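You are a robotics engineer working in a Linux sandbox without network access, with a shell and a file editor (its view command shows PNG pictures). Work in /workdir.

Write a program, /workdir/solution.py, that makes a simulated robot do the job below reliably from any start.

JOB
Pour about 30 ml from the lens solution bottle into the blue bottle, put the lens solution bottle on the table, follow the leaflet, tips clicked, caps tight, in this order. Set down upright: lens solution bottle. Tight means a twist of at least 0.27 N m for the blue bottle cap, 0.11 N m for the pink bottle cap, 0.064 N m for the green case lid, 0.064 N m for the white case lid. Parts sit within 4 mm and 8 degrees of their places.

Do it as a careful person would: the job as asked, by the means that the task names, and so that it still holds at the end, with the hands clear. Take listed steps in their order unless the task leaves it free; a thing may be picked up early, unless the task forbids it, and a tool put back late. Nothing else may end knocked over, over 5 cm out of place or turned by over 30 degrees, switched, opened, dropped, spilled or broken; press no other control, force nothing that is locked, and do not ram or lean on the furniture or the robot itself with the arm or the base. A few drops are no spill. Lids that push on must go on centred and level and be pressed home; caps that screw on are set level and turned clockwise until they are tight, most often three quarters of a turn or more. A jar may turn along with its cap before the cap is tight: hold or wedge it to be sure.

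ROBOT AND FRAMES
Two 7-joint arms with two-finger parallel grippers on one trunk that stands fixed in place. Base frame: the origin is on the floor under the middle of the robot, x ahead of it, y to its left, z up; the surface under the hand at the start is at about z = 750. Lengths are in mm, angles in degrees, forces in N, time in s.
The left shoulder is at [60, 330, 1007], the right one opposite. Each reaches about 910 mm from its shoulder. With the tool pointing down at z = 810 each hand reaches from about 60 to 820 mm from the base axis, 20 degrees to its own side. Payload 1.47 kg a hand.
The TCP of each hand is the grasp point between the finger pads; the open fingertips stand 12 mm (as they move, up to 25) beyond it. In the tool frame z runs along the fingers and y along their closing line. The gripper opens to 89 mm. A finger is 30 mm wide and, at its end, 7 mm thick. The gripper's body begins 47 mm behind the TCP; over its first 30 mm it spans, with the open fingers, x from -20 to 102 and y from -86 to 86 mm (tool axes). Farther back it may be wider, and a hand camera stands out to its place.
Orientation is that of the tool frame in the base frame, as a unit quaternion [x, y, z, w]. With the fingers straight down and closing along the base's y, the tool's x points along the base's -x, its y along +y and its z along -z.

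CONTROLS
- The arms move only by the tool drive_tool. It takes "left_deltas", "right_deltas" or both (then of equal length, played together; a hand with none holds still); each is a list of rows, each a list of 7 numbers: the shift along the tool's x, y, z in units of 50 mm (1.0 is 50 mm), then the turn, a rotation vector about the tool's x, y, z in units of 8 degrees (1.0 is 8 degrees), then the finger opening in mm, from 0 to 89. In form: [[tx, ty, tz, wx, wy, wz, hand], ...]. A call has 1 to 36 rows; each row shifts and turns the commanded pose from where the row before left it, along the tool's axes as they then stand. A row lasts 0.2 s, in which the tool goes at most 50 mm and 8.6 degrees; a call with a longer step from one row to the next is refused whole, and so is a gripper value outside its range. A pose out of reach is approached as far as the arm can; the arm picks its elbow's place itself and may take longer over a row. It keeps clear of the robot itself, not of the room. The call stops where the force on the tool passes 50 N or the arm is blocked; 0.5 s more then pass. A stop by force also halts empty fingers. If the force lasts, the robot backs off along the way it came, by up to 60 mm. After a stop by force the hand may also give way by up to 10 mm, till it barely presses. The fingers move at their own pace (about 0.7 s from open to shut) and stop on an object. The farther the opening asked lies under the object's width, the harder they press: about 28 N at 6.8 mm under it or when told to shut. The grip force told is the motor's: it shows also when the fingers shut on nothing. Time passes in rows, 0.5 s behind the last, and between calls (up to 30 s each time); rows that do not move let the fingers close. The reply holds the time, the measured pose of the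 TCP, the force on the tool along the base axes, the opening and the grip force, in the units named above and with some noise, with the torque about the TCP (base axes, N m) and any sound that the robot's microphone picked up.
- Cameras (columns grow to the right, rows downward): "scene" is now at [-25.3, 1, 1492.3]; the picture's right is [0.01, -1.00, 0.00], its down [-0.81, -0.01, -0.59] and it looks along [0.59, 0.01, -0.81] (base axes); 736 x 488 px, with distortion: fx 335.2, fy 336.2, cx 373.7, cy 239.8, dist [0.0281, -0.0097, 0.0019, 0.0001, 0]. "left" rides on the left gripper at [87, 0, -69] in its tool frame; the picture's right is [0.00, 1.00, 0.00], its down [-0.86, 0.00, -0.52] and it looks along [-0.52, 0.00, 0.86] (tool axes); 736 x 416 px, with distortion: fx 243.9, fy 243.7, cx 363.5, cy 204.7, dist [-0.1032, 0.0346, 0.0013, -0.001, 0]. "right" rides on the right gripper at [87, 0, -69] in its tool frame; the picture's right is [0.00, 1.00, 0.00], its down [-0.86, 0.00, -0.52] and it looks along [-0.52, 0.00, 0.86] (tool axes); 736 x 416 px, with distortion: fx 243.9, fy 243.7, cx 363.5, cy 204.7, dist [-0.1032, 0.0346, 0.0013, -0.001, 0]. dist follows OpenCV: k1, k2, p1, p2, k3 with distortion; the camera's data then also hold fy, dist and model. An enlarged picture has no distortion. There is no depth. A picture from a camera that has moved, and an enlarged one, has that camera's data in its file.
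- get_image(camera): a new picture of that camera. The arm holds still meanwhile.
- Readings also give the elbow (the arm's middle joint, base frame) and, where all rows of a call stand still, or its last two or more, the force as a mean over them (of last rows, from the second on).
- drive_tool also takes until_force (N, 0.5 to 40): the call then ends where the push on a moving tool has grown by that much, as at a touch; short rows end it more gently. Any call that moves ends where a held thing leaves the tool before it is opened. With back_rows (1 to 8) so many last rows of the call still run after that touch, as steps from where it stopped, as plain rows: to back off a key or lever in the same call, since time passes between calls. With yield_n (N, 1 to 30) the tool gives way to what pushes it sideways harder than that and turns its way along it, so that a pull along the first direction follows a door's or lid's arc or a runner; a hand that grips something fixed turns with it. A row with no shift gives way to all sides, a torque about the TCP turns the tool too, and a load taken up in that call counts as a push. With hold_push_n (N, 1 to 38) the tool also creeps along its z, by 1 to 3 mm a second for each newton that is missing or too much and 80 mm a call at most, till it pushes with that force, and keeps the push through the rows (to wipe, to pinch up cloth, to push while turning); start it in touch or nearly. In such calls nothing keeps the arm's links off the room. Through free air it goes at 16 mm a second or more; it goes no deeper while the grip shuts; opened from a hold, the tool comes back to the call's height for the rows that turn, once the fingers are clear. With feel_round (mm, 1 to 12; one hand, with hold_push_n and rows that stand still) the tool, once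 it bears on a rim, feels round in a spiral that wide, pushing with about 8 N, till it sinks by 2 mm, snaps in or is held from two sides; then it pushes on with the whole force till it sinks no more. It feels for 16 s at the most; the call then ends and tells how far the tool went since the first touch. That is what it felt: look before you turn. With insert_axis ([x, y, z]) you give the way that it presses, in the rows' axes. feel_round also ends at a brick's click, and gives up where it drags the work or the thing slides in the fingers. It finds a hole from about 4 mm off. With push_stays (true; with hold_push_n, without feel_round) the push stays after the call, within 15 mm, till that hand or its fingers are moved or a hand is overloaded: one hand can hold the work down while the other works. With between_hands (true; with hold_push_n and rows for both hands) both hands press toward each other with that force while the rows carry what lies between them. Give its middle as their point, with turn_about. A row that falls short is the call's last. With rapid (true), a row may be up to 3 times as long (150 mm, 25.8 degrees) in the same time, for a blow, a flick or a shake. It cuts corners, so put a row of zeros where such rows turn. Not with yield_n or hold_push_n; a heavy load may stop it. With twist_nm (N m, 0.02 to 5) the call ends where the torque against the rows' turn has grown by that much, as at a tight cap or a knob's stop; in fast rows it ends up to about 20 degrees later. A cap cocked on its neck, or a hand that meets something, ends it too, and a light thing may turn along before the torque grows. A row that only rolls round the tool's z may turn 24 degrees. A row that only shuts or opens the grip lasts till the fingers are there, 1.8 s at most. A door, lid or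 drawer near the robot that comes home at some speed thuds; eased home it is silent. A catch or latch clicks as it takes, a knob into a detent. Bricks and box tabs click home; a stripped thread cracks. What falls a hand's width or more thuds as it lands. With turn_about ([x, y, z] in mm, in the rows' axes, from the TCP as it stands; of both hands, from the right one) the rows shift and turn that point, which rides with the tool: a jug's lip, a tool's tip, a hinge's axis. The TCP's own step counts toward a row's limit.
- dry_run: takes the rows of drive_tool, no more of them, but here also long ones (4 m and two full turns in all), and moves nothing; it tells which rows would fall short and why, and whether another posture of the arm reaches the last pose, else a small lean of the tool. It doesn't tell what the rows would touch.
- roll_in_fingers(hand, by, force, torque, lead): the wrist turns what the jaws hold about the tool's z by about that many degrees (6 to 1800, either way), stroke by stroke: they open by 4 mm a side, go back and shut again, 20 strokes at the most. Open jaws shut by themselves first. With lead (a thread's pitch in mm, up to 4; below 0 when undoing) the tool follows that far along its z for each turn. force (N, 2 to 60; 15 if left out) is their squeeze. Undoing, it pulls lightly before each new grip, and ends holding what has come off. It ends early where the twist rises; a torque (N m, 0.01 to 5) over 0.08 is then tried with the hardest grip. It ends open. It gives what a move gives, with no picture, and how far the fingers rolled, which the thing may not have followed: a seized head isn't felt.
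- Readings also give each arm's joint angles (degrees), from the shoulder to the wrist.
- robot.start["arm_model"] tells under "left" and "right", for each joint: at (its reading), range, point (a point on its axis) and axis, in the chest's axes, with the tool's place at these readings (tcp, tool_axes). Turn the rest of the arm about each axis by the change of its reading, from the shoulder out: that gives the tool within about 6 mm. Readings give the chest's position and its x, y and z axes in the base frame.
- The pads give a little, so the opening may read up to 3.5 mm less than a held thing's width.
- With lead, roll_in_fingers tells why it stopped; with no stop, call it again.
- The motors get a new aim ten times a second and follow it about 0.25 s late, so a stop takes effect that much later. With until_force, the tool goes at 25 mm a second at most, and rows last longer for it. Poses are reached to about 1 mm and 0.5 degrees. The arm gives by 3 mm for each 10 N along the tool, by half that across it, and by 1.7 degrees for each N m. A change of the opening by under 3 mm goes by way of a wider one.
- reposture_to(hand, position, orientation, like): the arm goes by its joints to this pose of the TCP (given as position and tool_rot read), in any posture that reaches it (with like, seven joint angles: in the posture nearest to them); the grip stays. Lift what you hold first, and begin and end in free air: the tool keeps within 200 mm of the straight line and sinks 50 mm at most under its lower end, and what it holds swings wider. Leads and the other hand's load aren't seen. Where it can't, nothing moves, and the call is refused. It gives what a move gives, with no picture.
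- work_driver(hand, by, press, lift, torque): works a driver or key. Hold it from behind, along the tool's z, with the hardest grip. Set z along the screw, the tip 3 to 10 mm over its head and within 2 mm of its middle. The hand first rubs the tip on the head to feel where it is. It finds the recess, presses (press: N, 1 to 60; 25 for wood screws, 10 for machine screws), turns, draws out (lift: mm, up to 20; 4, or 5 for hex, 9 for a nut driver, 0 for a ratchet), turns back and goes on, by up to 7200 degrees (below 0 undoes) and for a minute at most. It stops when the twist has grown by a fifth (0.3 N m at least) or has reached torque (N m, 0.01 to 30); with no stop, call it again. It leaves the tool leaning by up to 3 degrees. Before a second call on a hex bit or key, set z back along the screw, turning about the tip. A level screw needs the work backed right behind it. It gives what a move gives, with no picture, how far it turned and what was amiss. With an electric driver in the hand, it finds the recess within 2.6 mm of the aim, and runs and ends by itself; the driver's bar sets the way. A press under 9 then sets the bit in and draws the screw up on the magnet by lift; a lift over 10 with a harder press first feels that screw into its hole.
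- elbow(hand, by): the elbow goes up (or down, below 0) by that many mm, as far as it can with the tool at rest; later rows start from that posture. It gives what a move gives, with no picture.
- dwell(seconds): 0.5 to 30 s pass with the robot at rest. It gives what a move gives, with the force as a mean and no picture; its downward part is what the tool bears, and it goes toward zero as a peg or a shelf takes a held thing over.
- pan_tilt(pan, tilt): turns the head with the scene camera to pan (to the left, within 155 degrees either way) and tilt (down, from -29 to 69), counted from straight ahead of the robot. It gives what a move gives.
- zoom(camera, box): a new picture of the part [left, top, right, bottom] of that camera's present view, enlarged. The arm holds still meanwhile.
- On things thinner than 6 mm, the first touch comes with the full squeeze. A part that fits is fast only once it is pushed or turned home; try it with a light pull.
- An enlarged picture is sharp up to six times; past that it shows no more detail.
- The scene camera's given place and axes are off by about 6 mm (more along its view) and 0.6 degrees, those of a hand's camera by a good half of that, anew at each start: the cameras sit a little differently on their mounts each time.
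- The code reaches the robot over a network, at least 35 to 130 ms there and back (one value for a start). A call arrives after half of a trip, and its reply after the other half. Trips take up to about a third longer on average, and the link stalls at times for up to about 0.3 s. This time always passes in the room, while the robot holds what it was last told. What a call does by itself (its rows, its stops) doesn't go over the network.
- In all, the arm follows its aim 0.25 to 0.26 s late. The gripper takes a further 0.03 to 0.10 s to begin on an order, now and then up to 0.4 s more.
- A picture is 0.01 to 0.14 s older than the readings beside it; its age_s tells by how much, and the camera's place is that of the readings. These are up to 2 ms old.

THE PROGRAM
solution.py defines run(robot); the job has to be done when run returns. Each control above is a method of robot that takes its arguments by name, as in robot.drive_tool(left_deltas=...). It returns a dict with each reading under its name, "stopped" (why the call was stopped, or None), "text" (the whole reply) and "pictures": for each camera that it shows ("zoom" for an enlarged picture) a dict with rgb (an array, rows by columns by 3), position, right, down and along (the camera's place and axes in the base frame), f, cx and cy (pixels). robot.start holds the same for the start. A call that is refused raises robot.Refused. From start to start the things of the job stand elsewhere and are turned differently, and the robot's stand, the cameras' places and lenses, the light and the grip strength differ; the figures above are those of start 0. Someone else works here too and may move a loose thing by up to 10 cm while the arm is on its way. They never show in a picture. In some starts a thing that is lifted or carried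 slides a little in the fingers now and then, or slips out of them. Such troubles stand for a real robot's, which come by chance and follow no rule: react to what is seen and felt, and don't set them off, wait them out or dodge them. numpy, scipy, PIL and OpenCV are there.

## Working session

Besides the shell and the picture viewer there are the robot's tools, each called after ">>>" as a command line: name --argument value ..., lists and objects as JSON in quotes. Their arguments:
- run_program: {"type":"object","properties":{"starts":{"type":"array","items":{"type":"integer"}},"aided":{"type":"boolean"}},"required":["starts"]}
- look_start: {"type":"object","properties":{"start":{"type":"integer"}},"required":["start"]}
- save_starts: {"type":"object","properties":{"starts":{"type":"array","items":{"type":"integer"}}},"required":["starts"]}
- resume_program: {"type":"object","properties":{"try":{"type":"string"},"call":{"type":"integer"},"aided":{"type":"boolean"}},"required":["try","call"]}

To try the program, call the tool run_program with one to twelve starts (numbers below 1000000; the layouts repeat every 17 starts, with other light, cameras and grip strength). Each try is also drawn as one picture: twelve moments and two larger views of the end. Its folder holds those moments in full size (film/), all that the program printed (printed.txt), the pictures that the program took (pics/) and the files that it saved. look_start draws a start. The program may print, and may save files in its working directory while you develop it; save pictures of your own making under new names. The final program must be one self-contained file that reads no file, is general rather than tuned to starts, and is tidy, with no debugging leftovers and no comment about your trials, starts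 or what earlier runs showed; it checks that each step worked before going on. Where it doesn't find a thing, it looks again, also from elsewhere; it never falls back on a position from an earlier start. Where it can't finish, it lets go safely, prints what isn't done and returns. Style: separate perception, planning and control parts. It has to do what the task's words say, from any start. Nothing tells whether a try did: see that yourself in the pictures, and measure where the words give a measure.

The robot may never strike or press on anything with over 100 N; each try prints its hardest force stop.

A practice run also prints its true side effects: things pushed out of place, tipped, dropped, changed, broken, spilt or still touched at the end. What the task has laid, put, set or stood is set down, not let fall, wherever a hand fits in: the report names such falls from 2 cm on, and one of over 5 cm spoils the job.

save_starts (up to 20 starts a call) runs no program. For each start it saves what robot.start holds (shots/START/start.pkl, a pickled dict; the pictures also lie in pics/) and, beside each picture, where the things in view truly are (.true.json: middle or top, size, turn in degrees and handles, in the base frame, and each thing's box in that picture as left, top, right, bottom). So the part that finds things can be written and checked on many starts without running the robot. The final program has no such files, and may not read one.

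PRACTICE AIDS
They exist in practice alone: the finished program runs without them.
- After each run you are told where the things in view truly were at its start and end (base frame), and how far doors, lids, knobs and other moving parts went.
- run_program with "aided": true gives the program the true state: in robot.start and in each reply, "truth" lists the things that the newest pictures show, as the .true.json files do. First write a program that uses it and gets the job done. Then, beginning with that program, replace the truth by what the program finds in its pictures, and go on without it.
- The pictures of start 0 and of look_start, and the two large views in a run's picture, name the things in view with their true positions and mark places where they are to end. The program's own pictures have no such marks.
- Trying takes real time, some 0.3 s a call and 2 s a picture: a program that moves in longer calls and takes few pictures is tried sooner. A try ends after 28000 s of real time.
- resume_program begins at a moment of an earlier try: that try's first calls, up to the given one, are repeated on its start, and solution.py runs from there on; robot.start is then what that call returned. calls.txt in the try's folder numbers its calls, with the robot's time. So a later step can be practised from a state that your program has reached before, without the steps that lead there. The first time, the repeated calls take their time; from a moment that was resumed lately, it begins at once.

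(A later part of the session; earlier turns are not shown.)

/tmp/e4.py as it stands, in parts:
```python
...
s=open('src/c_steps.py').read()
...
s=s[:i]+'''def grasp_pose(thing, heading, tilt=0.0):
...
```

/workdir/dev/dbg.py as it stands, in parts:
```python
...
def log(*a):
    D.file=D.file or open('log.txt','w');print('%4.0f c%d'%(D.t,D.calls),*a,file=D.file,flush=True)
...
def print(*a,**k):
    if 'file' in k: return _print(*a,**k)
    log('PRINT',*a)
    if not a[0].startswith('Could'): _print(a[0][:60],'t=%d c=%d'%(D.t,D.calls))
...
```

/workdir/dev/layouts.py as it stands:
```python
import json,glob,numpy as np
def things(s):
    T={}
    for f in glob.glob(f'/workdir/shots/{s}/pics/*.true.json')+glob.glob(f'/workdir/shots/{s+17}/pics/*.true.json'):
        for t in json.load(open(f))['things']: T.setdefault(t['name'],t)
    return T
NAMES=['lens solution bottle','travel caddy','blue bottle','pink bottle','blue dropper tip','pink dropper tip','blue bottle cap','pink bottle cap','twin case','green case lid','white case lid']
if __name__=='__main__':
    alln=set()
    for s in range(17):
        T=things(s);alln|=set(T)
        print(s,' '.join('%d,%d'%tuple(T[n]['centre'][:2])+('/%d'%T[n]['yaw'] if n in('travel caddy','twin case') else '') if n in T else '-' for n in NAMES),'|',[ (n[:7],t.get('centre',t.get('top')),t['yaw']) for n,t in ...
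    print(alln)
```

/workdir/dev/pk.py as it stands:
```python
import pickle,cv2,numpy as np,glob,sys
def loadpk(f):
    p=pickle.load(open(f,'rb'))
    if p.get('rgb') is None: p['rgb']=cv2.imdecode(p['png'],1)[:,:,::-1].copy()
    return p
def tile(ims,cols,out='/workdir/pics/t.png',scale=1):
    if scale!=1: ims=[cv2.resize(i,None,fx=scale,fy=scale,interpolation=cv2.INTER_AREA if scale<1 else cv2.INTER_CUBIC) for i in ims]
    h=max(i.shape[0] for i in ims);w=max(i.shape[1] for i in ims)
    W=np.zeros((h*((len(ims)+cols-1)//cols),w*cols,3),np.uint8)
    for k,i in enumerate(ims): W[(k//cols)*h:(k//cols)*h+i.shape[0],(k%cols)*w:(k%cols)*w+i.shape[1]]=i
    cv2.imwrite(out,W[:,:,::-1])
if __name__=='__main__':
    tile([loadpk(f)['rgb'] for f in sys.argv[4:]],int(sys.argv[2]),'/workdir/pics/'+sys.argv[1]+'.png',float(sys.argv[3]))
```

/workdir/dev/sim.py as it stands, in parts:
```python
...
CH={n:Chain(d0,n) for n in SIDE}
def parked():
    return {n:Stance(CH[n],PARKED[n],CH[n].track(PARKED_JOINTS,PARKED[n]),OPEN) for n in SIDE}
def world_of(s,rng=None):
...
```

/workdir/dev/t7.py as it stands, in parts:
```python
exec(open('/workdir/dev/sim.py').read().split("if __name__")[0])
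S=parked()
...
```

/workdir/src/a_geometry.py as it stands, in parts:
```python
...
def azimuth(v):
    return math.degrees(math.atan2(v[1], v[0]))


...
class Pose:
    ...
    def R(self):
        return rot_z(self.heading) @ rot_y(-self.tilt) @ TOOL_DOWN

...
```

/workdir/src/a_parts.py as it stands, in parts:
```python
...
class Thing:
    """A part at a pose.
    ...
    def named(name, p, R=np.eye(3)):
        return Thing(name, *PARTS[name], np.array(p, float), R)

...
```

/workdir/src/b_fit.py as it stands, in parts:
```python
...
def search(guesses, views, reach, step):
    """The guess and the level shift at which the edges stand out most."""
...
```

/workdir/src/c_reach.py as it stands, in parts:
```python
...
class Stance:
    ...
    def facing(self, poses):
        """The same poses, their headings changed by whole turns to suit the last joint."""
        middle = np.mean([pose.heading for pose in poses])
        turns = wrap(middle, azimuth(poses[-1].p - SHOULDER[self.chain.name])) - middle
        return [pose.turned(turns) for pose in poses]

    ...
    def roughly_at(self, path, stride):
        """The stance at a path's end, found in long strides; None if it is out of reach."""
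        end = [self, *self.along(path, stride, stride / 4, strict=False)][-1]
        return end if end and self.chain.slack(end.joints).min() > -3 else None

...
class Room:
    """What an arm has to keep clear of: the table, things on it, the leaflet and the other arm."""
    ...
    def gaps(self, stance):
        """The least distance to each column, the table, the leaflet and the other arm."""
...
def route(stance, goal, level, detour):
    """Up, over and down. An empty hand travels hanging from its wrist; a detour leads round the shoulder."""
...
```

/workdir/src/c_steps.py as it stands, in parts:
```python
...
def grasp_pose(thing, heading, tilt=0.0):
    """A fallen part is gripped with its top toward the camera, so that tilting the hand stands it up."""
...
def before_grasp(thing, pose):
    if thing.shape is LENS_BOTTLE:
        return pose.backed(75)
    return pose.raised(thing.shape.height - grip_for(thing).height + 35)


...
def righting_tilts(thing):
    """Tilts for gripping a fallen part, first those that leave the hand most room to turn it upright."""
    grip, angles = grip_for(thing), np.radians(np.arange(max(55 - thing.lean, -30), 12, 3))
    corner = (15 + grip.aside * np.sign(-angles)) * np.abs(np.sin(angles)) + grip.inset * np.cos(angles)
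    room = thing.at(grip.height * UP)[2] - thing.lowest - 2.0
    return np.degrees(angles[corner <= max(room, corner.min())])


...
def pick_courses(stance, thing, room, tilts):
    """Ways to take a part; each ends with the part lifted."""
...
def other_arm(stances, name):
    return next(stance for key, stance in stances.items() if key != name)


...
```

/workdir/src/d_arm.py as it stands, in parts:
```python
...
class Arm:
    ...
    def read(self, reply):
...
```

```bash
cd /workdir && cat dev/sim.py && cat dev/sims.sh && cat dev/env.py && sed -n 80,100p runs/034_start10/log.txt | cut -c1-200
```

```text
exec(open('/workdir/dev/env.py').read())
import layouts
d0=pickle.load(open('/workdir/shots/0/start.pkl','rb'))
CH={n:Chain(d0,n) for n in SIDE}
def parked():
    return {n:Stance(CH[n],PARKED[n],CH[n].track(PARKED_JOINTS,PARKED[n]),OPEN) for n in SIDE}
def world_of(s,rng=None):
    T=layouts.things(s);tc=T['table']['top']
    b=T.get('cream work board');bp=vec(*b['centre'][:2],758) if b else vec(tc[0]-250,{3:-75,11:55,12:-90}[s],758)
    R=rot_z(b['yaw']+90 if b else 0)
    W=World(Thing('board',BOARD,'pale',bp,R),Thing('leaflet',LEAFLET_FOOT,'pale',vec(bp[0]+215,bp[1],750),np.eye(3)))
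    W.on_table=W.wood=(MAP[...,0]>bp[0]-200)&(MAP[...,1]<bp[1]+600)&(W.off_leaflet(MAP+750*UP)>0)
    for n in PARTS: W.things[n]=true_thing(n,T)
    L=W.things['lens bottle'].p;W.clutter=[(L[0]+165,L[1]+20,25,795)]
    return W
def job(W,say):
    S=parked();ok=True;say('C%d,%d/%d'%(*W.things['caddy'].p[:2],W.things['caddy'].yaw))
    for n in S:
        st=S[n];k=0
        for opts in calibration_options(n,W.things['caddy']):
            c=best_course(st,opts,Room(W,other_arm(S,n)))
            if c: st=c.end;k+=1
        if k<5: say('cal',n[0],k)
    L=W.things['lens bottle'];t0=time.time()
    pick,tg=transfer(S,L,standing_places(L,W,W.board.at(vec(230,410,0))),0,W,SIDE_GRIP)
    if not pick: say('NO LENS PICK');return False
    pour,watch=pouring_courses(pick.end,S['right'],W.things['blue bottle'],W)
    say('lens h%d'%pick.poses[0].heading,'->%d,%d'%tuple(tg.p[:2]-W.board.p[:2]),*(['pour h%d %.1f w%d %.1f'%(pour.end.pose.heading,pour.cost,wrap(watch.end.pose.heading-pour.end.pose.heading),watch.cost)] if pour else ['NO POUR']),'%.0fs|'%(time.time()-t0))
    W.things['lens bottle']=tg
    for n in ('blue bottle','pink bottle','blue tip','pink tip','blue cap','pink cap','case','green lid','white lid'):
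        t0=time.time();t=W.things[n]
        while t.fallen:
            pick,tg=transfer(S,t,resting_places(t,W),0,W)
            if not pick: say('NO RIGHT',n,'%.0f'%t.lean);t=W.things[n]=replace(t,R=np.eye(3),p=at_height(t.middle,758));break
            put=put_course(pick.end,tg,0,Room(W,other_arm(S,pick.end.chain.name),[n]));res=upright_tilt(pick.end.load)-put.end.pose.tilt
            say('%s %.0f:%.0f>%.0f'%(n[-3:],t.lean,pick.end.pose.tilt,put.end.pose.tilt))
            g=[x for x in lying_guesses(n,tg.p,W) if abs(x.lean-res)<(35 if res>20 else 0) and x.lean<t.lean-5]
            if res>20 and not g: say('STUCK');t=W.things[n]=tg;break
            t=W.things[n]=min(g,key=lambda x:abs(wrap(azimuth(x.R[:,2])-put.end.pose.heading))) if g else tg
        pick,tg=transfer(S,t,[W.in_its_seat(n)],SEATS[n].depth,W);o=''
        if not pick:
            pick,tg=transfer(S,t,standing_places(t,W,vec(400,0,0)),0,W,ANY_GRIP);o='relay'
            if pick: W.things[n]=t=tg;pick,tg=transfer(S,t,[W.in_its_seat(n)],SEATS[n].depth,W)
        if not pick: say('NO',n,o);ok=False
        W.note_seated(n)
        o=(pick.end.chain.name[0].upper() if pick else '')+o
        for n in ('blue cap','pink cap') if n=='pink cap' else [n] if 'lid' in n else ():
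          if 'cap' in n:
            h,c=capping_courses(S,W.things[n],W.things[n[:4]+' bottle'],W)
            o+=' %s%d/%d %.1f %d %.1f'%(h.end.chain.name[0],h.end.pose.heading,h.end.pose.tilt,h.cost,c.poses[0].heading-c.end.pose.heading,c.cost) if h else ' NO HOLD'
            if not h: ok=False
            W.things[n]=W.things[n].moved(-4*UP)
          if 'lid' in n:
            c=lid_course(S,W.things[n],W);o+=' %s%d'%(c.end.chain.name[0],c.poses[0].heading-c.end.pose.heading) if c else ' NO TURN'
            if not c: ok=False
        say(o+(' %.0fs'%(time.time()-t0) if time.time()-t0>5 else '')+',')
    return ok
def random_world(s):
    rng=np.random.default_rng(s);W=world_of(s%17);L=W.things['lens bottle'];W.things={'lens bottle':L}
    for n in PARTS:
        if n=='lens bottle': continue
        while 1:
            r=PARTS[n][0].radius;u=rng.uniform(-1,1,2)*((135,170) if n=='caddy' else (150,290))
            t=Thing.named(n,W.board.at(vec(*u,0)),rot_z(rng.uniform(-180,180)))
            if n=='caddy' and not(-200<t.p[1]<70): continue
            if min(W.room_round(vec(*c[:3]))-c[2] for c in t.columns)>22: break
        if s>=1000 and t.shape.rests and n!='blue bottle' and rng.random()<.5: g=lying_guesses(n,t.p,W);t=g[rng.integers(len(g))]
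        W.things[n]=t
    return W
if __name__=='__main__':
    for s in map(int,sys.argv[1:]):
        out=[];t0=time.time();job(world_of(s) if s<17 else random_world(s),lambda *a:out.extend(map(str,a)));print(s,*out,'%.0fs'%(time.time()-t0),flush=True)
cd /workdir; export OMP_NUM_THREADS=1; m=$((($1+$2)/2)); (timeout 570 python3 dev/sim.py $(seq $1 $m) > /tmp/a.txt 2>&1 & timeout 570 python3 dev/sim.py $(seq $((m+1)) $2) > /tmp/b.txt 2>&1; wait); cat /tmp/a.txt /tmp/b.txt
import sys,glob,time,pickle;sys.path.insert(0,'/workdir/dev')
for _f in sorted(glob.glob('/workdir/src/*.py')): exec(compile(open(_f).read(),_f,'exec'))
from pk import loadpk,tile
np.set_printoptions(precision=2,suppress=True,linewidth=200)
TN={'caddy':'travel caddy','case':'twin case','lens bottle':'lens solution bottle','blue bottle':'blue bottle','pink bottle':'pink bottle','blue cap':'blue bottle cap','pink cap':'pink bottle cap','blue tip':'blue dropper tip','pink tip':'pink dropper tip','green lid':'green case lid','white lid':'white case lid'}
def mkview(f,cam):
    p=loadpk(f) if isinstance(f,str) else f
    sp=None
    if p.get('tcp') is not None and 'width' in p:
        c,r=hand_spheres(p['width']);sp=(p['tcp']+c@p['R'].T,r)
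    v=View(p,cam,sp);v.pk=p;return v
def true_thing(name,T):
    t=T[TN[name]];return Thing.named(name,[*t['centre'][:2],t['foot_top_z'][0]],rot_z(t['yaw']+(90 if name in('caddy',) else 0)*0))
def draw(view,things,s=1,meas=True,reach=1.5):
    im=cv2.resize(view.rgb,None,fx=s,fy=s,interpolation=cv2.INTER_CUBIC)
    h=cv2.resize(view.hidden,None,fx=s,fy=s,interpolation=cv2.INTER_NEAREST)>0
    im[h]=im[h]//2+np.array([40,40,0],np.uint8)
    for t in things:
        for P,N,_ in edges_of(t,view):
            for u in (view.project(P)+.5)*s-.5: cv2.circle(im,(int(round(u[0])),int(round(u[1]))),1,(255,255,0),-1)
        if meas:
            P,N,m,w=measure_edges(t,view,reach)
            if len(P):
                for u,ww in zip((view.project(P+N*m[:,None])+.5)*s-.5,w): cv2.circle(im,(int(round(u[0])),int(round(u[1]))),1,(0,255,255) if ww>.6 else (255,0,0),-1)
    return im
def crop(view,thing,im,s=1,half=None):
    u=view.project(thing.middle)*s;h=int((half or max(thing.shape.radius,thing.shape.height/2)*1.35+4)/view.pixel_size(thing.middle)*s)
    return cv2.resize(cv2.getRectSubPix(im,(2*h,2*h),(float(u[0]),float(u[1]))),(400,400),interpolation=cv2.INTER_CUBIC)
 483 c256   inserted [ 0.12 -0.14  0.05]
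 488 c260  v72 see pink bottle m0.80 at [441.15 -48.74 799.75] err [ 0.15  0.26 -0.25] lean 0/0 moved 0.6
 496 c264 STEP seat the blue tip
 496 c264 take blue tip right h100 t0 cost 1.0
 505 c268  v73 see blue tip m0.43 at [275.52 203.5  762.  ] err [ 1.52 -2.5   4.  ] lean 0/124 moved 2.9
 505 c268   refit m0.88 at [273.33 205.7  758.5 ] err [-0.67 -0.3   0.5 ] lean 124/124
 505 c268    SETBACK in take the blue tip does not rest as it seemed to
 505 c268 PRINT Could not seat the blue tip at attempt 1: the blue tip does not rest as it seemed to
 560 c298 survey caddy 0/0.58 white lid 1/0.84 blue tip 1/0.88 blue cap 1/0.55 green lid 1/0.52 pink tip 2/0.78 pink cap 1/0.44 case 1/0.47 lens bottle 2/0.44 blue bottle 1/1.00 pink bottle 0/1.00 105
 560 c298 take blue tip right h180 t-9 cost 2.6
 560 c299    SETBACK in travel right hand would fall short: row 9, 10, 11 (row 9: the arm would meet the other arm; short by 27.0 mm and 7.0 degrees; another posture of the arm reaches the last pose)
 560 c299 PRINT Could not seat the blue tip at attempt 2: right hand would fall short: row 9, 10, 11 (row 9: the arm would meet the other arm; short by 27.0 mm and 7.0 degrees; another posture of the 
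 623 c331 survey caddy 1/0.62 white lid 1/0.82 blue tip 1/0.88 blue cap 1/0.58 green lid 1/0.60 pink tip 2/0.74 pink cap 1/0.52 case 1/0.50 lens bottle 2/0.45 blue bottle 0/1.00 pink bottle 1/1.00 105
 623 c331 take blue tip right h180 t-9 cost 2.4
 623 c332    SETBACK in travel right hand would fall short: row 7, 8, 9 (row 7: the arm would meet the other arm; short by 25.0 mm and 6.0 degrees; another posture of the arm reaches the last pose)
 623 c332 PRINT Could not seat the blue tip at attempt 3: right hand would fall short: row 7, 8, 9 (row 7: the arm would meet the other arm; short by 25.0 mm and 6.0 degrees; another posture of the ar
 686 c364 survey caddy 1/0.54 white lid 0/0.78 blue tip 1/0.88 blue cap 1/0.58 green lid 1/0.55 pink tip 1/0.65 pink cap 1/0.47 case 1/0.53 lens bottle 2/0.37 blue bottle 0/1.00 pink bottle 1/1.00 105
 686 c364 take blue tip right h180 t-9 cost 2.3
 686 c365    SETBACK in travel right hand would fall short: row 7, 8, 9 (row 7: the arm would meet the other arm; short by 25.0 mm and 6.0 degrees; another posture of the arm reaches the last pose)
 686 c365 PRINT Could not seat the blue tip at attempt 4: right hand would fall short: row 7, 8, 9 (row 7: the arm would meet the other arm; short by 25.0 mm and 6.0 degrees; another posture of the ar
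 747 c397 survey caddy 1/0.57 white lid 0/0.78 blue tip 1/0.88 blue cap 1/0.62 green lid 0/0.55 pink tip 1/0.67 pink cap 1/0.55 case 0/0.55 lens bottle 2/0.46 blue bottle 0/1.00 pink bottle 1/1.00 105
```

```bash
cd /workdir && cat > dev/t15.py <<'E'
exec(open('/workdir/dev/sim.py').read().split("if __name__")[0])
W=world_of(10);S=parked()
v=lv=None
p=loadpk(sorted(glob.glob('/workdir/runs/034_start10/v*.pk'))[-1])
for t in p['things']: W.things[t[0]]=Thing.named(*t[:3])
t=W.things['blue tip'];print(t.middle,t.lean,azimuth(t.R[:,2]),W.board.p,W.board.yaw,righting_tilts(t))
for n in S:
    room=Room(W,other_arm(S,n),[t.name])
    for tilt in righting_tilts(t):
        pose=grasp_pose(t,180,tilt);poses=S[n].facing([before_grasp(t,pose),pose])
        g=room.gaps(replace(S[n],pose=pose,joints=None,width=38))
        f=S[n].roughly_at(route(S[n],poses[0],970,60)[2:],40)
        print(n,tilt,poses[0].heading,'%.1f'%g.min(),g.argmin(),len(g),f and f.joints,f and room.gaps(f)[-1],f and room.gaps(f).min(),f and room.gaps(f).argmin())
    print([c.cost for c in pick_courses(S[n],t,room,(0,))])
print(CH['left'].low,CH['left'].high)
E
python3 dev/t15.py
```

```text
[273.33 205.7  758.5 ] 124.0 -179.510920914783 [474. -11. 758.] 0.0 [-9. -6. -3.  0.  3.  6.  9.]
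left -9.0 -179.51092091478301 3.5 32 35 None None None None
left -6.000000000000001 -179.51092091478301 4.7 32 35 None None None None
left -3.0000000000000004 -179.51092091478301 5.8 32 35 [  20.81  -38.65   15.36  174.35   11.95   41.38 -155.22] 358.5524105275495 68.41848214267782 32
left 0.0 -179.51092091478301 6.9 32 35 [  19.92  -35.63   13.97  171.96   11.8    43.47 -156.77] 359.6926056932965 69.54731926949455 32
left 3.0000000000000004 -179.51092091478301 6.8 32 35 [  19.05  -32.62   12.83  169.53   11.78   45.65 -158.23] 361.68626457452297 69.4652012675366 32
left 6.000000000000001 -179.51092091478301 6.7 32 35 [  18.18  -29.63   11.92  167.09   11.83   47.92 -159.59] 364.5163263836407 69.34991223200598 32
left 9.0 -179.51092091478301 6.7 32 35 [  17.29  -26.65   11.21  164.63   11.93   50.25 -160.85] 368.1472645310887 69.20176816213507 32
[np.float64(7.14937503370812), np.float64(7.975840428921943), np.float64(8.835838710324445)]
right -9.0 180.48907908521699 3.5 32 35 [ -58.94  -44.45  121.22  103.68   36.72   52.3  -131.83] 11.241079058695448 11.241079058695448 34
right -6.000000000000001 180.48907908521699 4.7 32 35 [ 21.9   46.62  61.71 100.75 -52.99  63.33 -77.57] 58.70641210739484 58.70641210739484 34
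right -3.0000000000000004 180.48907908521699 5.8 32 35 [ 22.51  45.51  59.45  99.94 -47.77  61.85 -81.4 ] 59.531700958960755 59.531700958960755 34
right 0.0 180.48907908521699 6.9 32 35 [ 22.64  45.32  58.18  98.92 -43.52  61.36 -84.8 ] 59.96486554434304 59.96486554434304 34
right 3.0000000000000004 180.48907908521699 6.8 32 35 [ 22.16  46.09  58.08  97.68 -40.47  61.79 -87.55] 60.99424168373824 60.99424168373824 34
right 6.000000000000001 180.48907908521699 6.7 32 35 [ 21.61  47.14  58.19  96.29 -37.76  62.55 -90.07] 62.60762639704319 62.60762639704319 34
right 9.0 180.48907908521699 6.7 32 35 [ 21.08  48.37  58.42  94.78 -35.29  63.57 -92.41] 64.78637349796685 64.78637349796685 34
[np.float64(2.4553921268855543), np.float64(2.479954531783523), np.float64(3.3733188348514567), np.float64(4.297220608511222), np.float64(5.301535086707761), np.float64(6.305879113982437), np.float64(7.310240814600274)]
[-167. -108. -167.   36. -167.  -87. -167.] [167. 110. 167. 173. 167. 170. 167.]
```

```bash
cd /workdir && cat > dev/t16.py <<'E'
import glob,re,sys,numpy as np
np.set_printoptions(precision=1,suppress=True)
B=lambda a:np.array([np.cos(np.radians(a)),np.sin(np.radians(a))])
PE=[np.zeros(2)]+[r*B(a) for r in(.9,1.8) for a in(0,180,90,270)]
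for f in sorted(glob.glob('/workdir/runs/034_start*/log.txt')):
    name=None;on=False
    for l in open(f):
        m=re.search(r'STEP seat the (.*)',l)
        if m: name=m.group(1);on=False
        if ' load ' in l and not on and name: on=True;out=[];tl=re.search(r'true (\[.*?\])',l)
        if 'take ' in l or 'put_down' in l: on=False
        if on and 'touch True' in l:
            v=np.array(re.search(r'short \[(.*?)\]',l).group(1).split(),float);out.append('%s/%.0f'%(v[:2]+PE[min(len(out),8)],v[2]))
        if on and ('inserted' in l or 'does not go' in l):
            if 'lid' in name or len(out)>1: print(f[-15:-8],name,tl and tl.group(1),*out,'OK' if 'inserted' in l else 'FAIL')
            on=False
E
python3 dev/t16.py
```

```text
_start0 green lid [-0.01 -0.53 -0.7 ] [2.  0.6]/13 [-0.  -0.1]/5 OK
_start0 white lid [-1.31  0.4  -1.5 ] [-0.9 -0.3]/13 [1.2 0. ]/5 OK
_start1 green lid [ 0.24 -0.33 -0.99] [ 0.5 -0.1]/13 [ 1.1 -0.2]/13 [-0.3 -0.7]/5 OK
_start1 white lid [  0.28  -0.36 -15.07] FAIL
start11 green lid [ 0.37  0.3  -0.5 ] [0.3 0.6]/5 OK
start11 white lid [  0.25  -0.7  -13.35] FAIL
_start2 green lid [-0.26  0.2  -0.6 ] [0.2 0.3]/13 [0.1 0.5]/13 [-0.1  0.2]/14 [0.4 1.3]/14 [ 0.2 -1.6]/14 [1.5 0.2]/6 OK
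_start2 white lid [ 0.65  0.01 -0.6 ] [-0.4 -0. ]/6 OK
_start3 blue bottle [-0.34 -0.14  0.7 ] [0.3 0.5]/30 [0.6 0.9]/33 [0.3 0.4]/29 [0.4 1.5]/10 OK
_start3 green lid [-0.47  0.2  -0.6 ] [0.2 0.4]/6 OK
_start3 white lid [ -0.89  -0.4  -14.56] FAIL
_start4 green lid [ 0.72  0.05 -1.2 ] [-0.1  0.8]/12 [ 1.  -0.2]/12 [-1.5  1. ]/12 [-0.2 -0. ]/5 OK
_start4 white lid [  0.08  -0.12 -14.72] FAIL
_start5 green lid [-1.34  0.19 -0.5 ] [ 0.9 -0.1]/13 [ 2.  -0.5]/13 [-0.7 -0. ]/12 [0.9 1.1]/5 OK
_start5 white lid [  0.17   0.22 -13.65] FAIL
_start6 pink bottle [ 0.5  -0.01 -0.3 ] [1.1 0.2]/29 [ 0.8 -0.6]/9 OK
_start6 blue cap [ 0.82 -0.02  0.  ] [0.4 1.3]/17 [ 1.3 -1. ]/6 OK
_start6 pink cap [ 0.73 -0.14 -0.9 ] [ 1.  -0.6]/16 [1.7 0.5]/5 OK
_start6 green lid [-0.14  0.28 -1.  ] [-0.6  0.1]/5 OK
_start6 white lid [  0.27   0.   -13.67] FAIL
_start7 pink bottle [-0.74  0.34  0.3 ] [ 0.1 -0.4]/29 [ 0.6 -0.5]/29 [-0.2 -0.5]/10 OK
_start7 green lid [-0.05  0.15 -2.3 ] [ 0.7 -0. ]/12 [1.2 0.3]/12 [-1.4  0.2]/12 [0.7 0.8]/12 [ 0.  -0.6]/10 [2.1 0.2]/12 [-1.7  0.5]/12 [0.7 2.2]/12 [ 0.7 -2.3]/11 FAIL
_start7 green lid [-0.46 -0.1  -0.5 ] [0.7 0.5]/5 OK
_start7 white lid [  0.48  -0.4  -17.57] FAIL
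_start8 pink bottle [-0.64 -0.2   0.1 ] [-1.3  0.5]/30 [1.6 0. ]/30 [0.6 0.4]/10 OK
_start8 case [ 1.31 -0.08 -0.7 ] [ 1.4 -0.9]/16 [ 1.1 -1.3]/15 [-1.2  0.5]/15 [0.6 1.3]/8 OK
_start8 green lid [ 0.11  0.49 -1.2 ] [ 0.9 -0.1]/12 [1.5 0.9]/12 [-2.1 -0.5]/12 [0.3 0.6]/12 [ 0.5 -0.4]/12 [ 1.8 -0.2]/13 [-1.3 -0.1]/5 OK
_start8 white lid [ 0.2   0.01 -0.5 ] [-0.1  0. ]/5 OK
_start9 green lid [ 0.7   0.19 -1.1 ] [ 0.2 -0.4]/6 OK
_start9 white lid [ 0.26 -0.24 -0.5 ] [0.5 0.4]/13 [1.3 0.2]/13 [-0.9  0.5]/13 [0.4 0.5]/13 [-0.6 -1.4]/13 [3.3 0.1]/13 [-1.1  0.3]/12 [0.4 2.1]/13 [-0.2 -1.6]/13 FAIL
_start9 white lid [ 0.41 -0.23 -0.8 ] [-0.2  0.4]/5 OK
```

```bash
cd /workdir && grep -h "PRINT Could\|SETBACK" runs/034_start4/log.txt | tail -12 | cut -c1-150; echo; for s in 0 1 2 8 9; do echo == $s; grep -h "screw\|stroke" runs/034_start$s/log.txt | awk '{ if ($3=="screw") printf "\n%s %s %s %s: ",$4,$5,$6,$7; else printf "%s ",$4 }'; echo; done; sed -n '/STEP tighten the green/,/STEP seat the white/p' runs/034_start1/log.txt | cut -c1-160 | head -30; tail -5 runs/034_start0/calls.txt; cat runs/034_start0/printed.txt
```

```text
1324 c862 PRINT Could not seat the white lid at attempt 6: the white lid did not meet the table
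1355 c879    SETBACK in touch the white lid slipped out of the fingers
1355 c879 PRINT Could not seat the white lid at attempt 7: the white lid slipped out of the fingers
1361 c881 PRINT Could not seat the white lid at attempt 8: it found no way there; nothing moved
1361 c881 PRINT Could not clear the hands at attempt 1: it found no way there; nothing moved
1361 c881 PRINT Could not clear the hands at attempt 2: it found no way there; nothing moved
1361 c881 PRINT Could not clear the hands at attempt 3: it found no way there; nothing moved
1361 c881 PRINT Could not clear the hands at attempt 4: it found no way there; nothing moved
1361 c881 PRINT Could not clear the hands at attempt 5: it found no way there; nothing moved
1361 c881 PRINT Could not clear the hands at attempt 6: it found no way there; nothing moved
1361 c881 PRINT Could not clear the hands at attempt 7: it found no way there; nothing moved
1361 c881 PRINT Could not clear the hands at attempt 8: it found no way there; nothing moved

== 0

blue cap left h138..48: 0.273 0.473 
pink cap right h-60..-150: 0.177 0.473 
green lid left h-30..-42: 0.110 0.183 
white lid left h18..-6: in 
white lid left h18..-6: 0.113 0.190 
== 1

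blue cap left h-168..-228: 0.470 
pink cap right h-66..-156: 0.147 0.313 
green lid left h-33..-51: 0.087 0.107 0.190 
== 2

blue cap left h144..84: 0.467 
pink cap right h-90..-150: 0.517 
green lid left h18..-0: 0.100 0.157 
white lid left h-48..-72: 0.050 0.233 
== 8

blue cap left h12..-78: 0.060 0.430 
pink cap right h-90..-150: 0.603 
green lid left h-63..-87: 0.363 
white lid right h45..27: 0.117 0.233 
== 9

blue cap right h-72..-162: 0.443 
pink cap left h138..78: 0.213 
green lid left h72..54: 0.117 0.220 
white lid left h-66..-84: 0.203 
1193 c705 STEP tighten the green lid
1193 c705 screw green lid left h-33..-51
1202 c709  v129 see green lid m0.97 at [ 388.56 -222.96  797.  ] err [0.56 0.04 0.  ] lean 0/0 moved 0.4
1206 c711   touch False short [-0.36 -0.34 -0.73] F [ 0.2  0.4 -0.8]
1292 c786   stroke 0.087 left 0 F [-0.88  1.82  3.97] w 30.8
1312 c810   stroke 0.107 left 0 F [-0.92 -0.24 -0.1 ] w 30.9
1319 c816   stroke 0.190 left 16 F [-0.56 -0.21  2.53] w 30.7
1324 c821    MOVED blue bottle [ 341. -202.  800.] -> [ 346. -197.  800.] tilt 0
1324 c821    MOVED travel caddy [ 383. -190.  772.] -> [ 390. -191.  772.] tilt 0
1324 c821    MOVED pink bottle [ 393. -147.  800.] -> [ 406. -150.  800.] tilt 0
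1324 c821    MOVED twin case [ 402. -209.  788.] -> [ 406. -212.  788.] tilt 0
1324 c821    MOVED blue dropper tip [ 341. -202.  843.] -> [ 346. -197.  843.] tilt 0
1324 c821    MOVED blue bottle cap [ 341. -202.  842.] -> [ 346. -197.  842.] tilt 0
1324 c821    MOVED pink dropper tip [ 393. -147.  843.] -> [ 406. -150.  843.] tilt 0
1324 c821    MOVED pink bottle cap [ 393. -147.  842.] -> [ 406. -150.  842.] tilt 0
1324 c821  v130 see green lid m0.97 at [ 391.04 -223.5   794.58] err [ 0.04 -0.5   0.58] lean 0/0 moved 2.5
1332 c824 STEP seat the white lid
1114 1649.7 s dwell
1115 1649.8 s zoom
1116 1650.0 s dry_run
1117 1655.7 s drive_tool
1118 1656.7 s drive_tool
The job is done. t=1656 c=1118
```

```bash
cd /workdir && sed -n '/1324 c862/,/1361 c881/p' runs/034_start4/log.txt | cut -c1-200 | head; tail -4 runs/034_start4/calls.txt; grep -n -A12 "screw white lid left h18" runs/034_start0/log.txt | cut -c1-170 | head -24;  sed -n '/STEP seat the white/,$p' runs/034_start1/log.txt | grep -v survey| cut -c1-160 | head -14; python3 - <<'E'
exec(open('/workdir/dev/env.py').read())
for f in sorted(glob.glob('/workdir/runs/034_start4/v*.pk'))[-3:]:
    p=loadpk(f);print(f,p['hand'],p['tcp'],p['width'],p['other'][0],p['other'][2])
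E
```

```text
1324 c862    SETBACK in put_down the white lid did not meet the table
1324 c862 PRINT Could not seat the white lid at attempt 6: the white lid did not meet the table
1343 c875 survey caddy 4/0.96 lens bottle 2/0.42 blue bottle 3/1.00 pink bottle 4/1.00 blue tip 3/1.00 pink tip 4/1.00 blue cap 3/1.00 pink cap 4/1.00 case 5/0.89 green lid 1/0.94 55
1343 c875 put_down white lid
1343 c876  v151 load white lid False m0.08/0.70 s15.6 true [ -0.12  -0.05 -64.02] lean 0/3 w 27.2
1355 c879    SETBACK in touch the white lid slipped out of the fingers
1355 c879 PRINT Could not seat the white lid at attempt 7: the white lid slipped out of the fingers
1361 c881 PRINT Could not seat the white lid at attempt 8: it found no way there; nothing moved
878 1351.1 s drive_tool
879 1354.9 s drive_tool
880 1355.0 s dry_run
881 1361.1 s drive_tool
243:1416 c958 screw white lid left h18..-6
244-1424 c962  v149 see white lid m0.95 at [515.01 -23.57 796.85] err [ 0.01  0.43 -0.15] lean 0/0 moved 0.2
245-1428 c964   touch True short [1.09 0.67 4.62] F [ 0.9 -0.1  2.2]
246-1430 c966    SETBACK in screw the fingers met something at the white lid
247-1430 c966 PRINT Could not tighten the white lid at attempt 1: the fingers met something at the white lid
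248-1494 c1001 survey caddy 1/0.28 lens bottle 4/0.42 blue bottle 2/1.00 pink bottle 1/1.00 blue tip 2/1.00 pink tip 1/1.00 blue cap 2/1.00 pink cap 1/1.00 case 3/0.96 gr
249:1494 c1001 screw white lid left h18..-6
250-1504 c1005  v156 see white lid m0.94 at [514.66 -23.96 796.85] err [-0.34  0.04 -0.15] lean 0/0 moved 0.5
251-1508 c1007   touch False short [0.84 0.06 0.72] F [-0.1 -0.1 -0.4]
252-1571 c1060   stroke 0.113 left 0 F [2.99 1.84 1.92] w 30.9
253-1584 c1075   stroke 0.190 left 14 F [-0.44  0.33  2.35] w 30.8
254-1589 c1080  v157 see white lid m0.94 at [515.65 -24.22 794.57] err [-0.35 -0.22  0.57] lean 0/0 moved 1.0
255-1596 c1083 STEP check the finished set
256-1601 c1087  v158 see lens bottle m0.86 at [669.38 303.29 828.5 ] err [ 0.38 -0.71  0.5 ] lean 0/0 moved 4.2
257-1612 c1094  v159 see blue cap m0.96 at [555.64 -87.93 842.04] err [-0.36  0.07  0.04] lean 0/0 moved 3.7
258-1623 c1101  v160 see pink cap m1.00 at [482.78 -65.55 842.09] err [-0.22 -0.55  0.09] lean 0/0 moved 2.0
259-1636 c1108  v161 see green lid m0.98 at [551.86 -35.81 794.45] err [-0.14  0.19  0.45] lean 0/0 moved 2.8
260-1650 c1115  v162 see white lid m0.91 at [515.73 -24.46 794.57] err [-0.27 -0.46  0.57] lean 0/0 moved 0.3
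261-1657 c1118 STEP clear the hands
1332 c824 STEP seat the white lid
1332 c824 take white lid right h0 t0 cost 0.5
1339 c828  v131 see white lid m0.92 at [ 527.53 -242.12  764.5 ] err [ 0.53 -0.12  0.5 ] lean 0/0 moved 0.8
1342 c830   touch False short [ 0.17 -0.38  0.27] F [ 0.  -0.6 -0.7]
1343 c832  v132 see white lid m0.79 at [ 527.45 -242.16  764.5 ] err [ 0.45 -0.16  0.5 ] lean 0/0 moved 0.1
1345 c833   grip 30.6 27.6 [ 0.12 -0.12  0.1 ]
1354 c841  v134 see case m0.95 at [ 406.39 -211.9   788.  ] err [0.39 0.1  0.  ] lean 0/0 yaw 0.7 moved 5.7
1354 c842  v135 load white lid False m0.40/0.73 s11.9 true [-0.18 -0.25  0.1 ] lean 0/0 w 30.6
1354 c842 PRINT Could not seat the white lid at attempt 1: the white lid has shifted in the fingers
1373 c854 put_down white lid
1373 c855  v139 load white lid False m0.39/0.73 s11.9 true [-0.18 -0.25  0.1 ] lean 0/0 w 30.6
1382 c858   touch True short [ 0.27 -0.55 12.1 ] F [ 0.8 -0.2  0.4]
1386 c862  v140 see white lid m0.98 at [ 462.19 -272.43  764.5 ] err [0.19 0.57 0.5 ] lean 0/0 moved 0.1
1394 c866 take white lid right h20 t0 cost 0.6
/workdir/runs/034_start4/v149.pk left [ 422.3  191.9 1076.1] 88.4 [430.3 -48.1 837.1] 27.8
/workdir/runs/034_start4/v150.pk right [430.3 -48.1 837.1] 27.2 [ 250.2  558.6 1148.1] 88.4
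/workdir/runs/034_start4/v151.pk right [430.3 -48.1 837.1] 27.2 [ 250.2  558.6 1148.1] 88.4
```

```bash
cd /workdir && grep -h " load white" runs/034_start4/log.txt runs/034_start[5-7]/log.txt | cut -c1-110 | head -30; python3 dev/vw.py 4 034_4:135 034_4:143 034_4:147 034_4:151
```

```text
1148 c749  v122 load white lid False m0.50/0.83 s11.9 true [-0.15 -0.23 -0.4 ] lean 0/2 w 30.7
1166 c762  v126 load white lid False m0.50/0.83 s11.9 true [-0.15 -0.23 -0.4 ] lean 0/2 w 30.7
1206 c790  v132 load white lid True m0.59/0.70 s13.6 true [  0.08  -0.12 -14.72] lean 0/1 w 30.7
1225 c804  v135 load white lid True m0.58/0.70 s0.0 true [ -0.49   0.28 -14.82] lean 0/2 w 30.7
1253 c822  v139 load white lid False m0.05/0.70 s12.0 true [  0.    -0.29 -63.92] lean 0/2 w 27.8
1283 c840  v143 load white lid False m0.06/0.70 s6.3 true [  0.1   -0.29 -63.52] lean 0/3 w 27.8
1313 c858  v147 load white lid False m0.08/0.70 s13.7 true [ -0.28   0.16 -64.52] lean 0/2 w 27.8
1343 c876  v151 load white lid False m0.08/0.70 s15.6 true [ -0.12  -0.05 -64.02] lean 0/3 w 27.2
1360 c889  v139 load white lid True m0.56/0.61 s12.4 true [  0.17   0.22 -13.65] lean 0/2 w 30.9
1391 c912  v143 load white lid True m0.52/0.61 s-0.0 true [  0.08   0.25 -13.33] lean 0/2 w 30.9
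1422 c930  v147 load white lid False m0.13/0.61 s9.6 true [  0.64   0.33 -14.84] lean 0/4 w 30.4
1451 c948  v151 load white lid False m0.13/0.61 s6.9 true [  0.22   0.14 -14.54] lean 0/4 w 30.4
1479 c966  v155 load white lid False m0.10/0.61 s6.9 true [  0.7   -0.12 -15.34] lean 0/4 w 30.4
1511 c984  v159 load white lid False m0.13/0.61 s9.6 true [  0.1   -0.49 -15.33] lean 0/4 w 30.4
1541 c1002  v163 load white lid False m0.12/0.61 s7.4 true [  0.18   0.22 -15.44] lean 0/4 w 30.4
1572 c1020  v167 load white lid False m0.08/0.61 s7.0 true [  0.42  -0.33 -14.44] lean 0/4 w 30.4
1584 c1026  v168 load white lid False m0.17/0.61 s19.8 true [  1.13   0.21 -18.44] lean 0/5 w 30.4
1611 c1044  v172 load white lid False m0.17/0.61 s19.9 true [  0.43   0.47 -18.84] lean 0/5 w 30.4
1642 c1062  v176 load white lid False m0.14/0.61 s5.8 true [  0.82  -0.02 -18.84] lean 0/5 w 30.4
1672 c1080  v180 load white lid False m0.13/0.61 s4.7 true [  0.59  -0.22 -17.94] lean 0/5 w 30.4
1704 c1099  v184 load white lid False m0.10/0.61 s4.4 true [  1.17  -0.37 -18.04] lean 0/5 w 30.4
1736 c1117  v188 load white lid False m0.10/0.61 s3.1 true [  0.58   0.02 -18.44] lean 0/5 w 30.4
1766 c1135  v192 load white lid False m0.13/0.61 s6.0 true [  0.33  -0.31 -18.44] lean 0/5 w 30.4
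1797 c1153  v196 load white lid False m0.12/0.61 s11.2 true [  0.22   0.19 -18.74] lean 0/5 w 30.4
1323 c888  v131 load white lid True m0.52/0.75 s12.1 true [  0.27   0.   -13.67] lean 0/1 w 30.4
1350 c908  v135 load white lid True m0.49/0.75 s-0.0 true [  1.02  -0.72 -13.16] lean 0/2 w 30.4
1388 c927  v139 load white lid False m0.33/0.75 s-0.3 true [  0.14  -0.46 -13.27] lean 0/1 w 30.4
1425 c949  v144 load white lid False m0.32/0.75 s-0.3 true [  0.67   0.24 -13.56] lean 0/1 w 30.4
1454 c967  v148 load white lid False m0.30/0.75 s-0.2 true [  0.4    0.31 -12.66] lean 0/1 w 30.4
1484 c985  v152 load white lid False m0.25/0.75 s-0.3 true [  0.92  -0.12 -13.76] lean 0/1 w 30.4
```

View /workdir/pics/t.png

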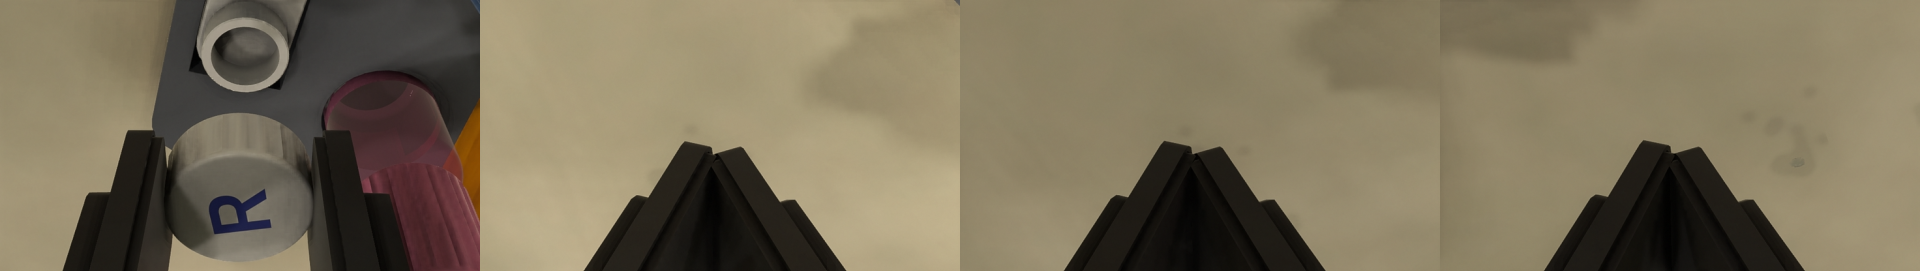

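```bash
cd /workdir && sed -n '/1225 c804/,/1262 c8/p' runs/034_start4/log.txt | cut -c1-150 | head -12; sed -n 804,812p runs/034_start4/calls.txt; python3 - <<'E'
exec(open('/workdir/dev/env.py').read())
for n in range(135,140):
    p=loadpk('/workdir/runs/034_start4/v%d.pk'%n);t=[t for t in p['truth'] if t['name']=='white case lid']
    print(n,p['t'],p['hand'],p['tcp'],p['width'],p['other'][0],p['other'][2],t and {k:t[0][k] for k in('centre','tilt')})
E
python3 dev/vw.py 4 034_4:136 034_4:137 034_4:138 034_4:139; ls runs/034_start4/pics | tail -30 | tr '\n' ' '
```

```text
1225 c804  v135 load white lid True m0.58/0.70 s0.0 true [ -0.49   0.28 -14.82] lean 0/2 w 30.7
1232 c807   touch False short [ 0.14 -0.23  1.48] F [ 0.1 -0.8  0.3]
1235 c808    SETBACK in put_down the white lid did not meet the table
1235 c808 PRINT Could not seat the white lid at attempt 3: the white lid did not meet the table
1253 c821 survey caddy 4/0.96 lens bottle 1/0.35 blue bottle 3/1.00 pink bottle 4/1.00 blue tip 3/1.00 pink tip 4/1.00 blue cap 3/1.00 pink cap 4/1.00
1253 c821 put_down white lid
1253 c822  v139 load white lid False m0.05/0.70 s12.0 true [  0.    -0.29 -63.92] lean 0/2 w 27.8
1262 c825   touch False short [-0.26 -1.3  -0.62] F [0.  0.1 0.7]
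804 1226.3 s zoom
805 1226.6 s dry_run
806 1228.7 s drive_tool
807 1232.5 s drive_tool
808 1234.7 s drive_tool
809 1234.7 s dry_run
810 1238.3 s drive_tool
811 1239.3 s dwell
812 1239.4 s get_image
135 1225.0 right [510.7 -45.4 873.3] 30.7 [ 249.   559.3 1151.4] 88.4 {'centre': [511.0, -46.0, 851.0], 'tilt': 2}
136 1239.3 left [ 390.1  454.7 1076.4] 88.4 [429.3 -47.7 837.4] 29.4 {'centre': [429.0, -48.0, 863.0], 'tilt': 2}
137 1246.1 left [ 461.   185.8 1075.9] 88.4 [429.3 -47.7 837.4] 29.4 {'centre': [429.0, -48.0, 863.0], 'tilt': 2}
138 1253.2 right [429.3 -47.9 837.2] 27.8 [ 250.4  559.1 1150. ] 88.4 {'centre': [429.0, -48.0, 864.0], 'tilt': 2}
139 1253.2 right [429.3 -47.9 837.2] 27.8 [ 250.4  559.1 1150. ] 88.4 {'centre': [429.0, -48.0, 864.0], 'tilt': 2}
872_left.json 872_left.png 877_right.json 877_right.png 878_zoom.json 878_zoom.png 886_left.json 886_left.png 890_left.json 890_left.png 896_right.json 896_right.png 897_zoom.json 897_zoom.png 905_left.json 905_left.png 909_left.json 909_left.png 914_right.json 914_right.png 915_zoom.json 915_zoom.png 923_left.json 923_left.png 927_left.json 927_left.png 932_right.json 932_right.png 933_zoom.json 933_zoom.png 
```

View /workdir/pics/t.png

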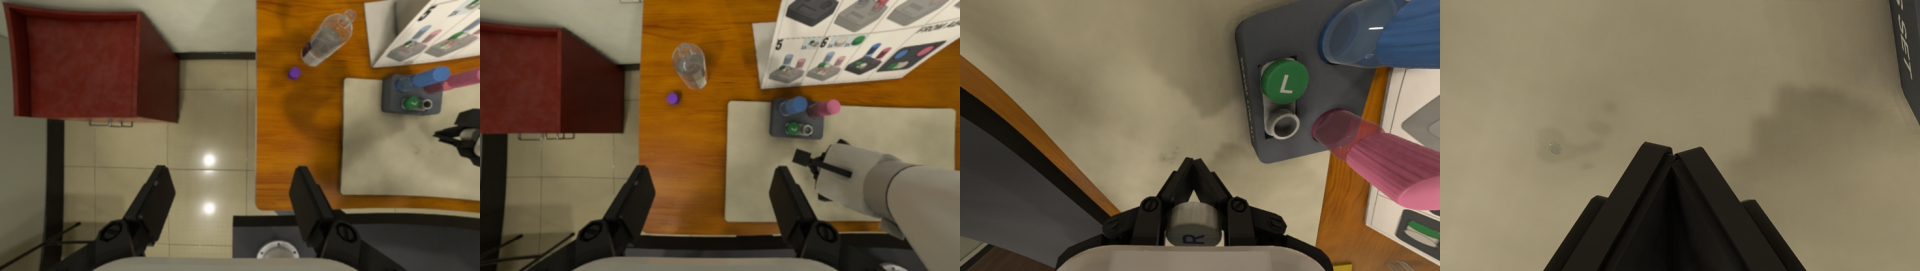

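```bash
cd /workdir && cat dev/t14.py; cat dev/sub.py; grep -h " load " runs/034_start*/log.txt | grep -v "white lid\|lens" | awk '{print}' | python3 -c "
import sys,re,collections
import numpy as np
d=collections.defaultdict(list)
for l in sys.stdin:
    m=re.search(r'load (.*?) (True|False) m(.*?)/(.*?) s(.*?) true \[(.*?)\]',l)
    if m: d[m[1]].append((m[2]=='True',float(m[3]),float(m[4]),float(m[5]),float(m[6].split()[2])))
for k,v in d.items():
    v=np.array(v);print(k,len(v),'unclear',int((v[:,0]==0).sum()),'minratio %.2f'%(v[:,1]/v[:,2]).min(),'first m min %.2f'%v[:,2].min(),'slides',v[abs(v[:,3])>1][:,3:].tolist(),'resid max %.1f'%abs(v[:,4]).max())
"
```

```text
exec(open('/workdir/dev/vw.py').read().split("if __name__")[0])
import re
for run in sys.argv[1:]:
  for d in sorted(glob.glob('/workdir/runs/'+run+'*')):
    run=d.split('/')[-1];ref=None;o=[]
    for l in open(d+'/log.txt'):
        if ' take ' in l: ref=None
        m=re.search(r'v(\d+) load',l)
        if not m: continue
        v=lv(run,m[1]);p,R=v.pk['tcp'],v.pk['R'];h=v.load.carried(p,R);t=v.T.get(TN[h.name]);tz=t and h.middle[2]-t['centre'][2]
        if h.name=='lens bottle':
            continue
        if ref is None: f=as_first_held(h,v);ref=f.seen_from(p,R);o.append('\n %s %s ref m%.2f'%(m[1],h.name,f.match))
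        else: g=ref.carried(p,R);f=slid_down(g,v);o.append('| %s m%.2f s%.1f (%s)'%(m[1],f.match,g.p[2]-f.p[2],tz and '%.1f'%tz))
    print(run,*o)
def sub(f,a,b,n=1):
    f='/workdir/src/'+f+'.py' if '/' not in f else f
    s=open(f).read();assert s.count(a)==n,(f,a,s.count(a));open(f,'w').write(s.replace(a,b))
blue bottle 15 unclear 0 minratio 0.63 first m min 0.73 slides [[-2.9, 2.82], [3.5, -1.21]] resid max 2.8
pink bottle 17 unclear 0 minratio 0.76 first m min 0.67 slides [] resid max 0.6
blue tip 11 unclear 0 minratio 0.93 first m min 0.53 slides [] resid max 0.6
pink tip 11 unclear 0 minratio 0.93 first m min 0.60 slides [] resid max 0.5
blue cap 12 unclear 0 minratio 0.62 first m min 0.89 slides [] resid max 1.8
pink cap 13 unclear 0 minratio 0.72 first m min 0.91 slides [[-2.9, 0.15], [-2.5, -0.11]] resid max 0.9
case 16 unclear 2 minratio 0.44 first m min 0.67 slides [[3.5, -1.2], [3.5, -1.2]] resid max 1.2
green lid 42 unclear 0 minratio 0.81 first m min 0.93 slides [] resid max 2.4
```

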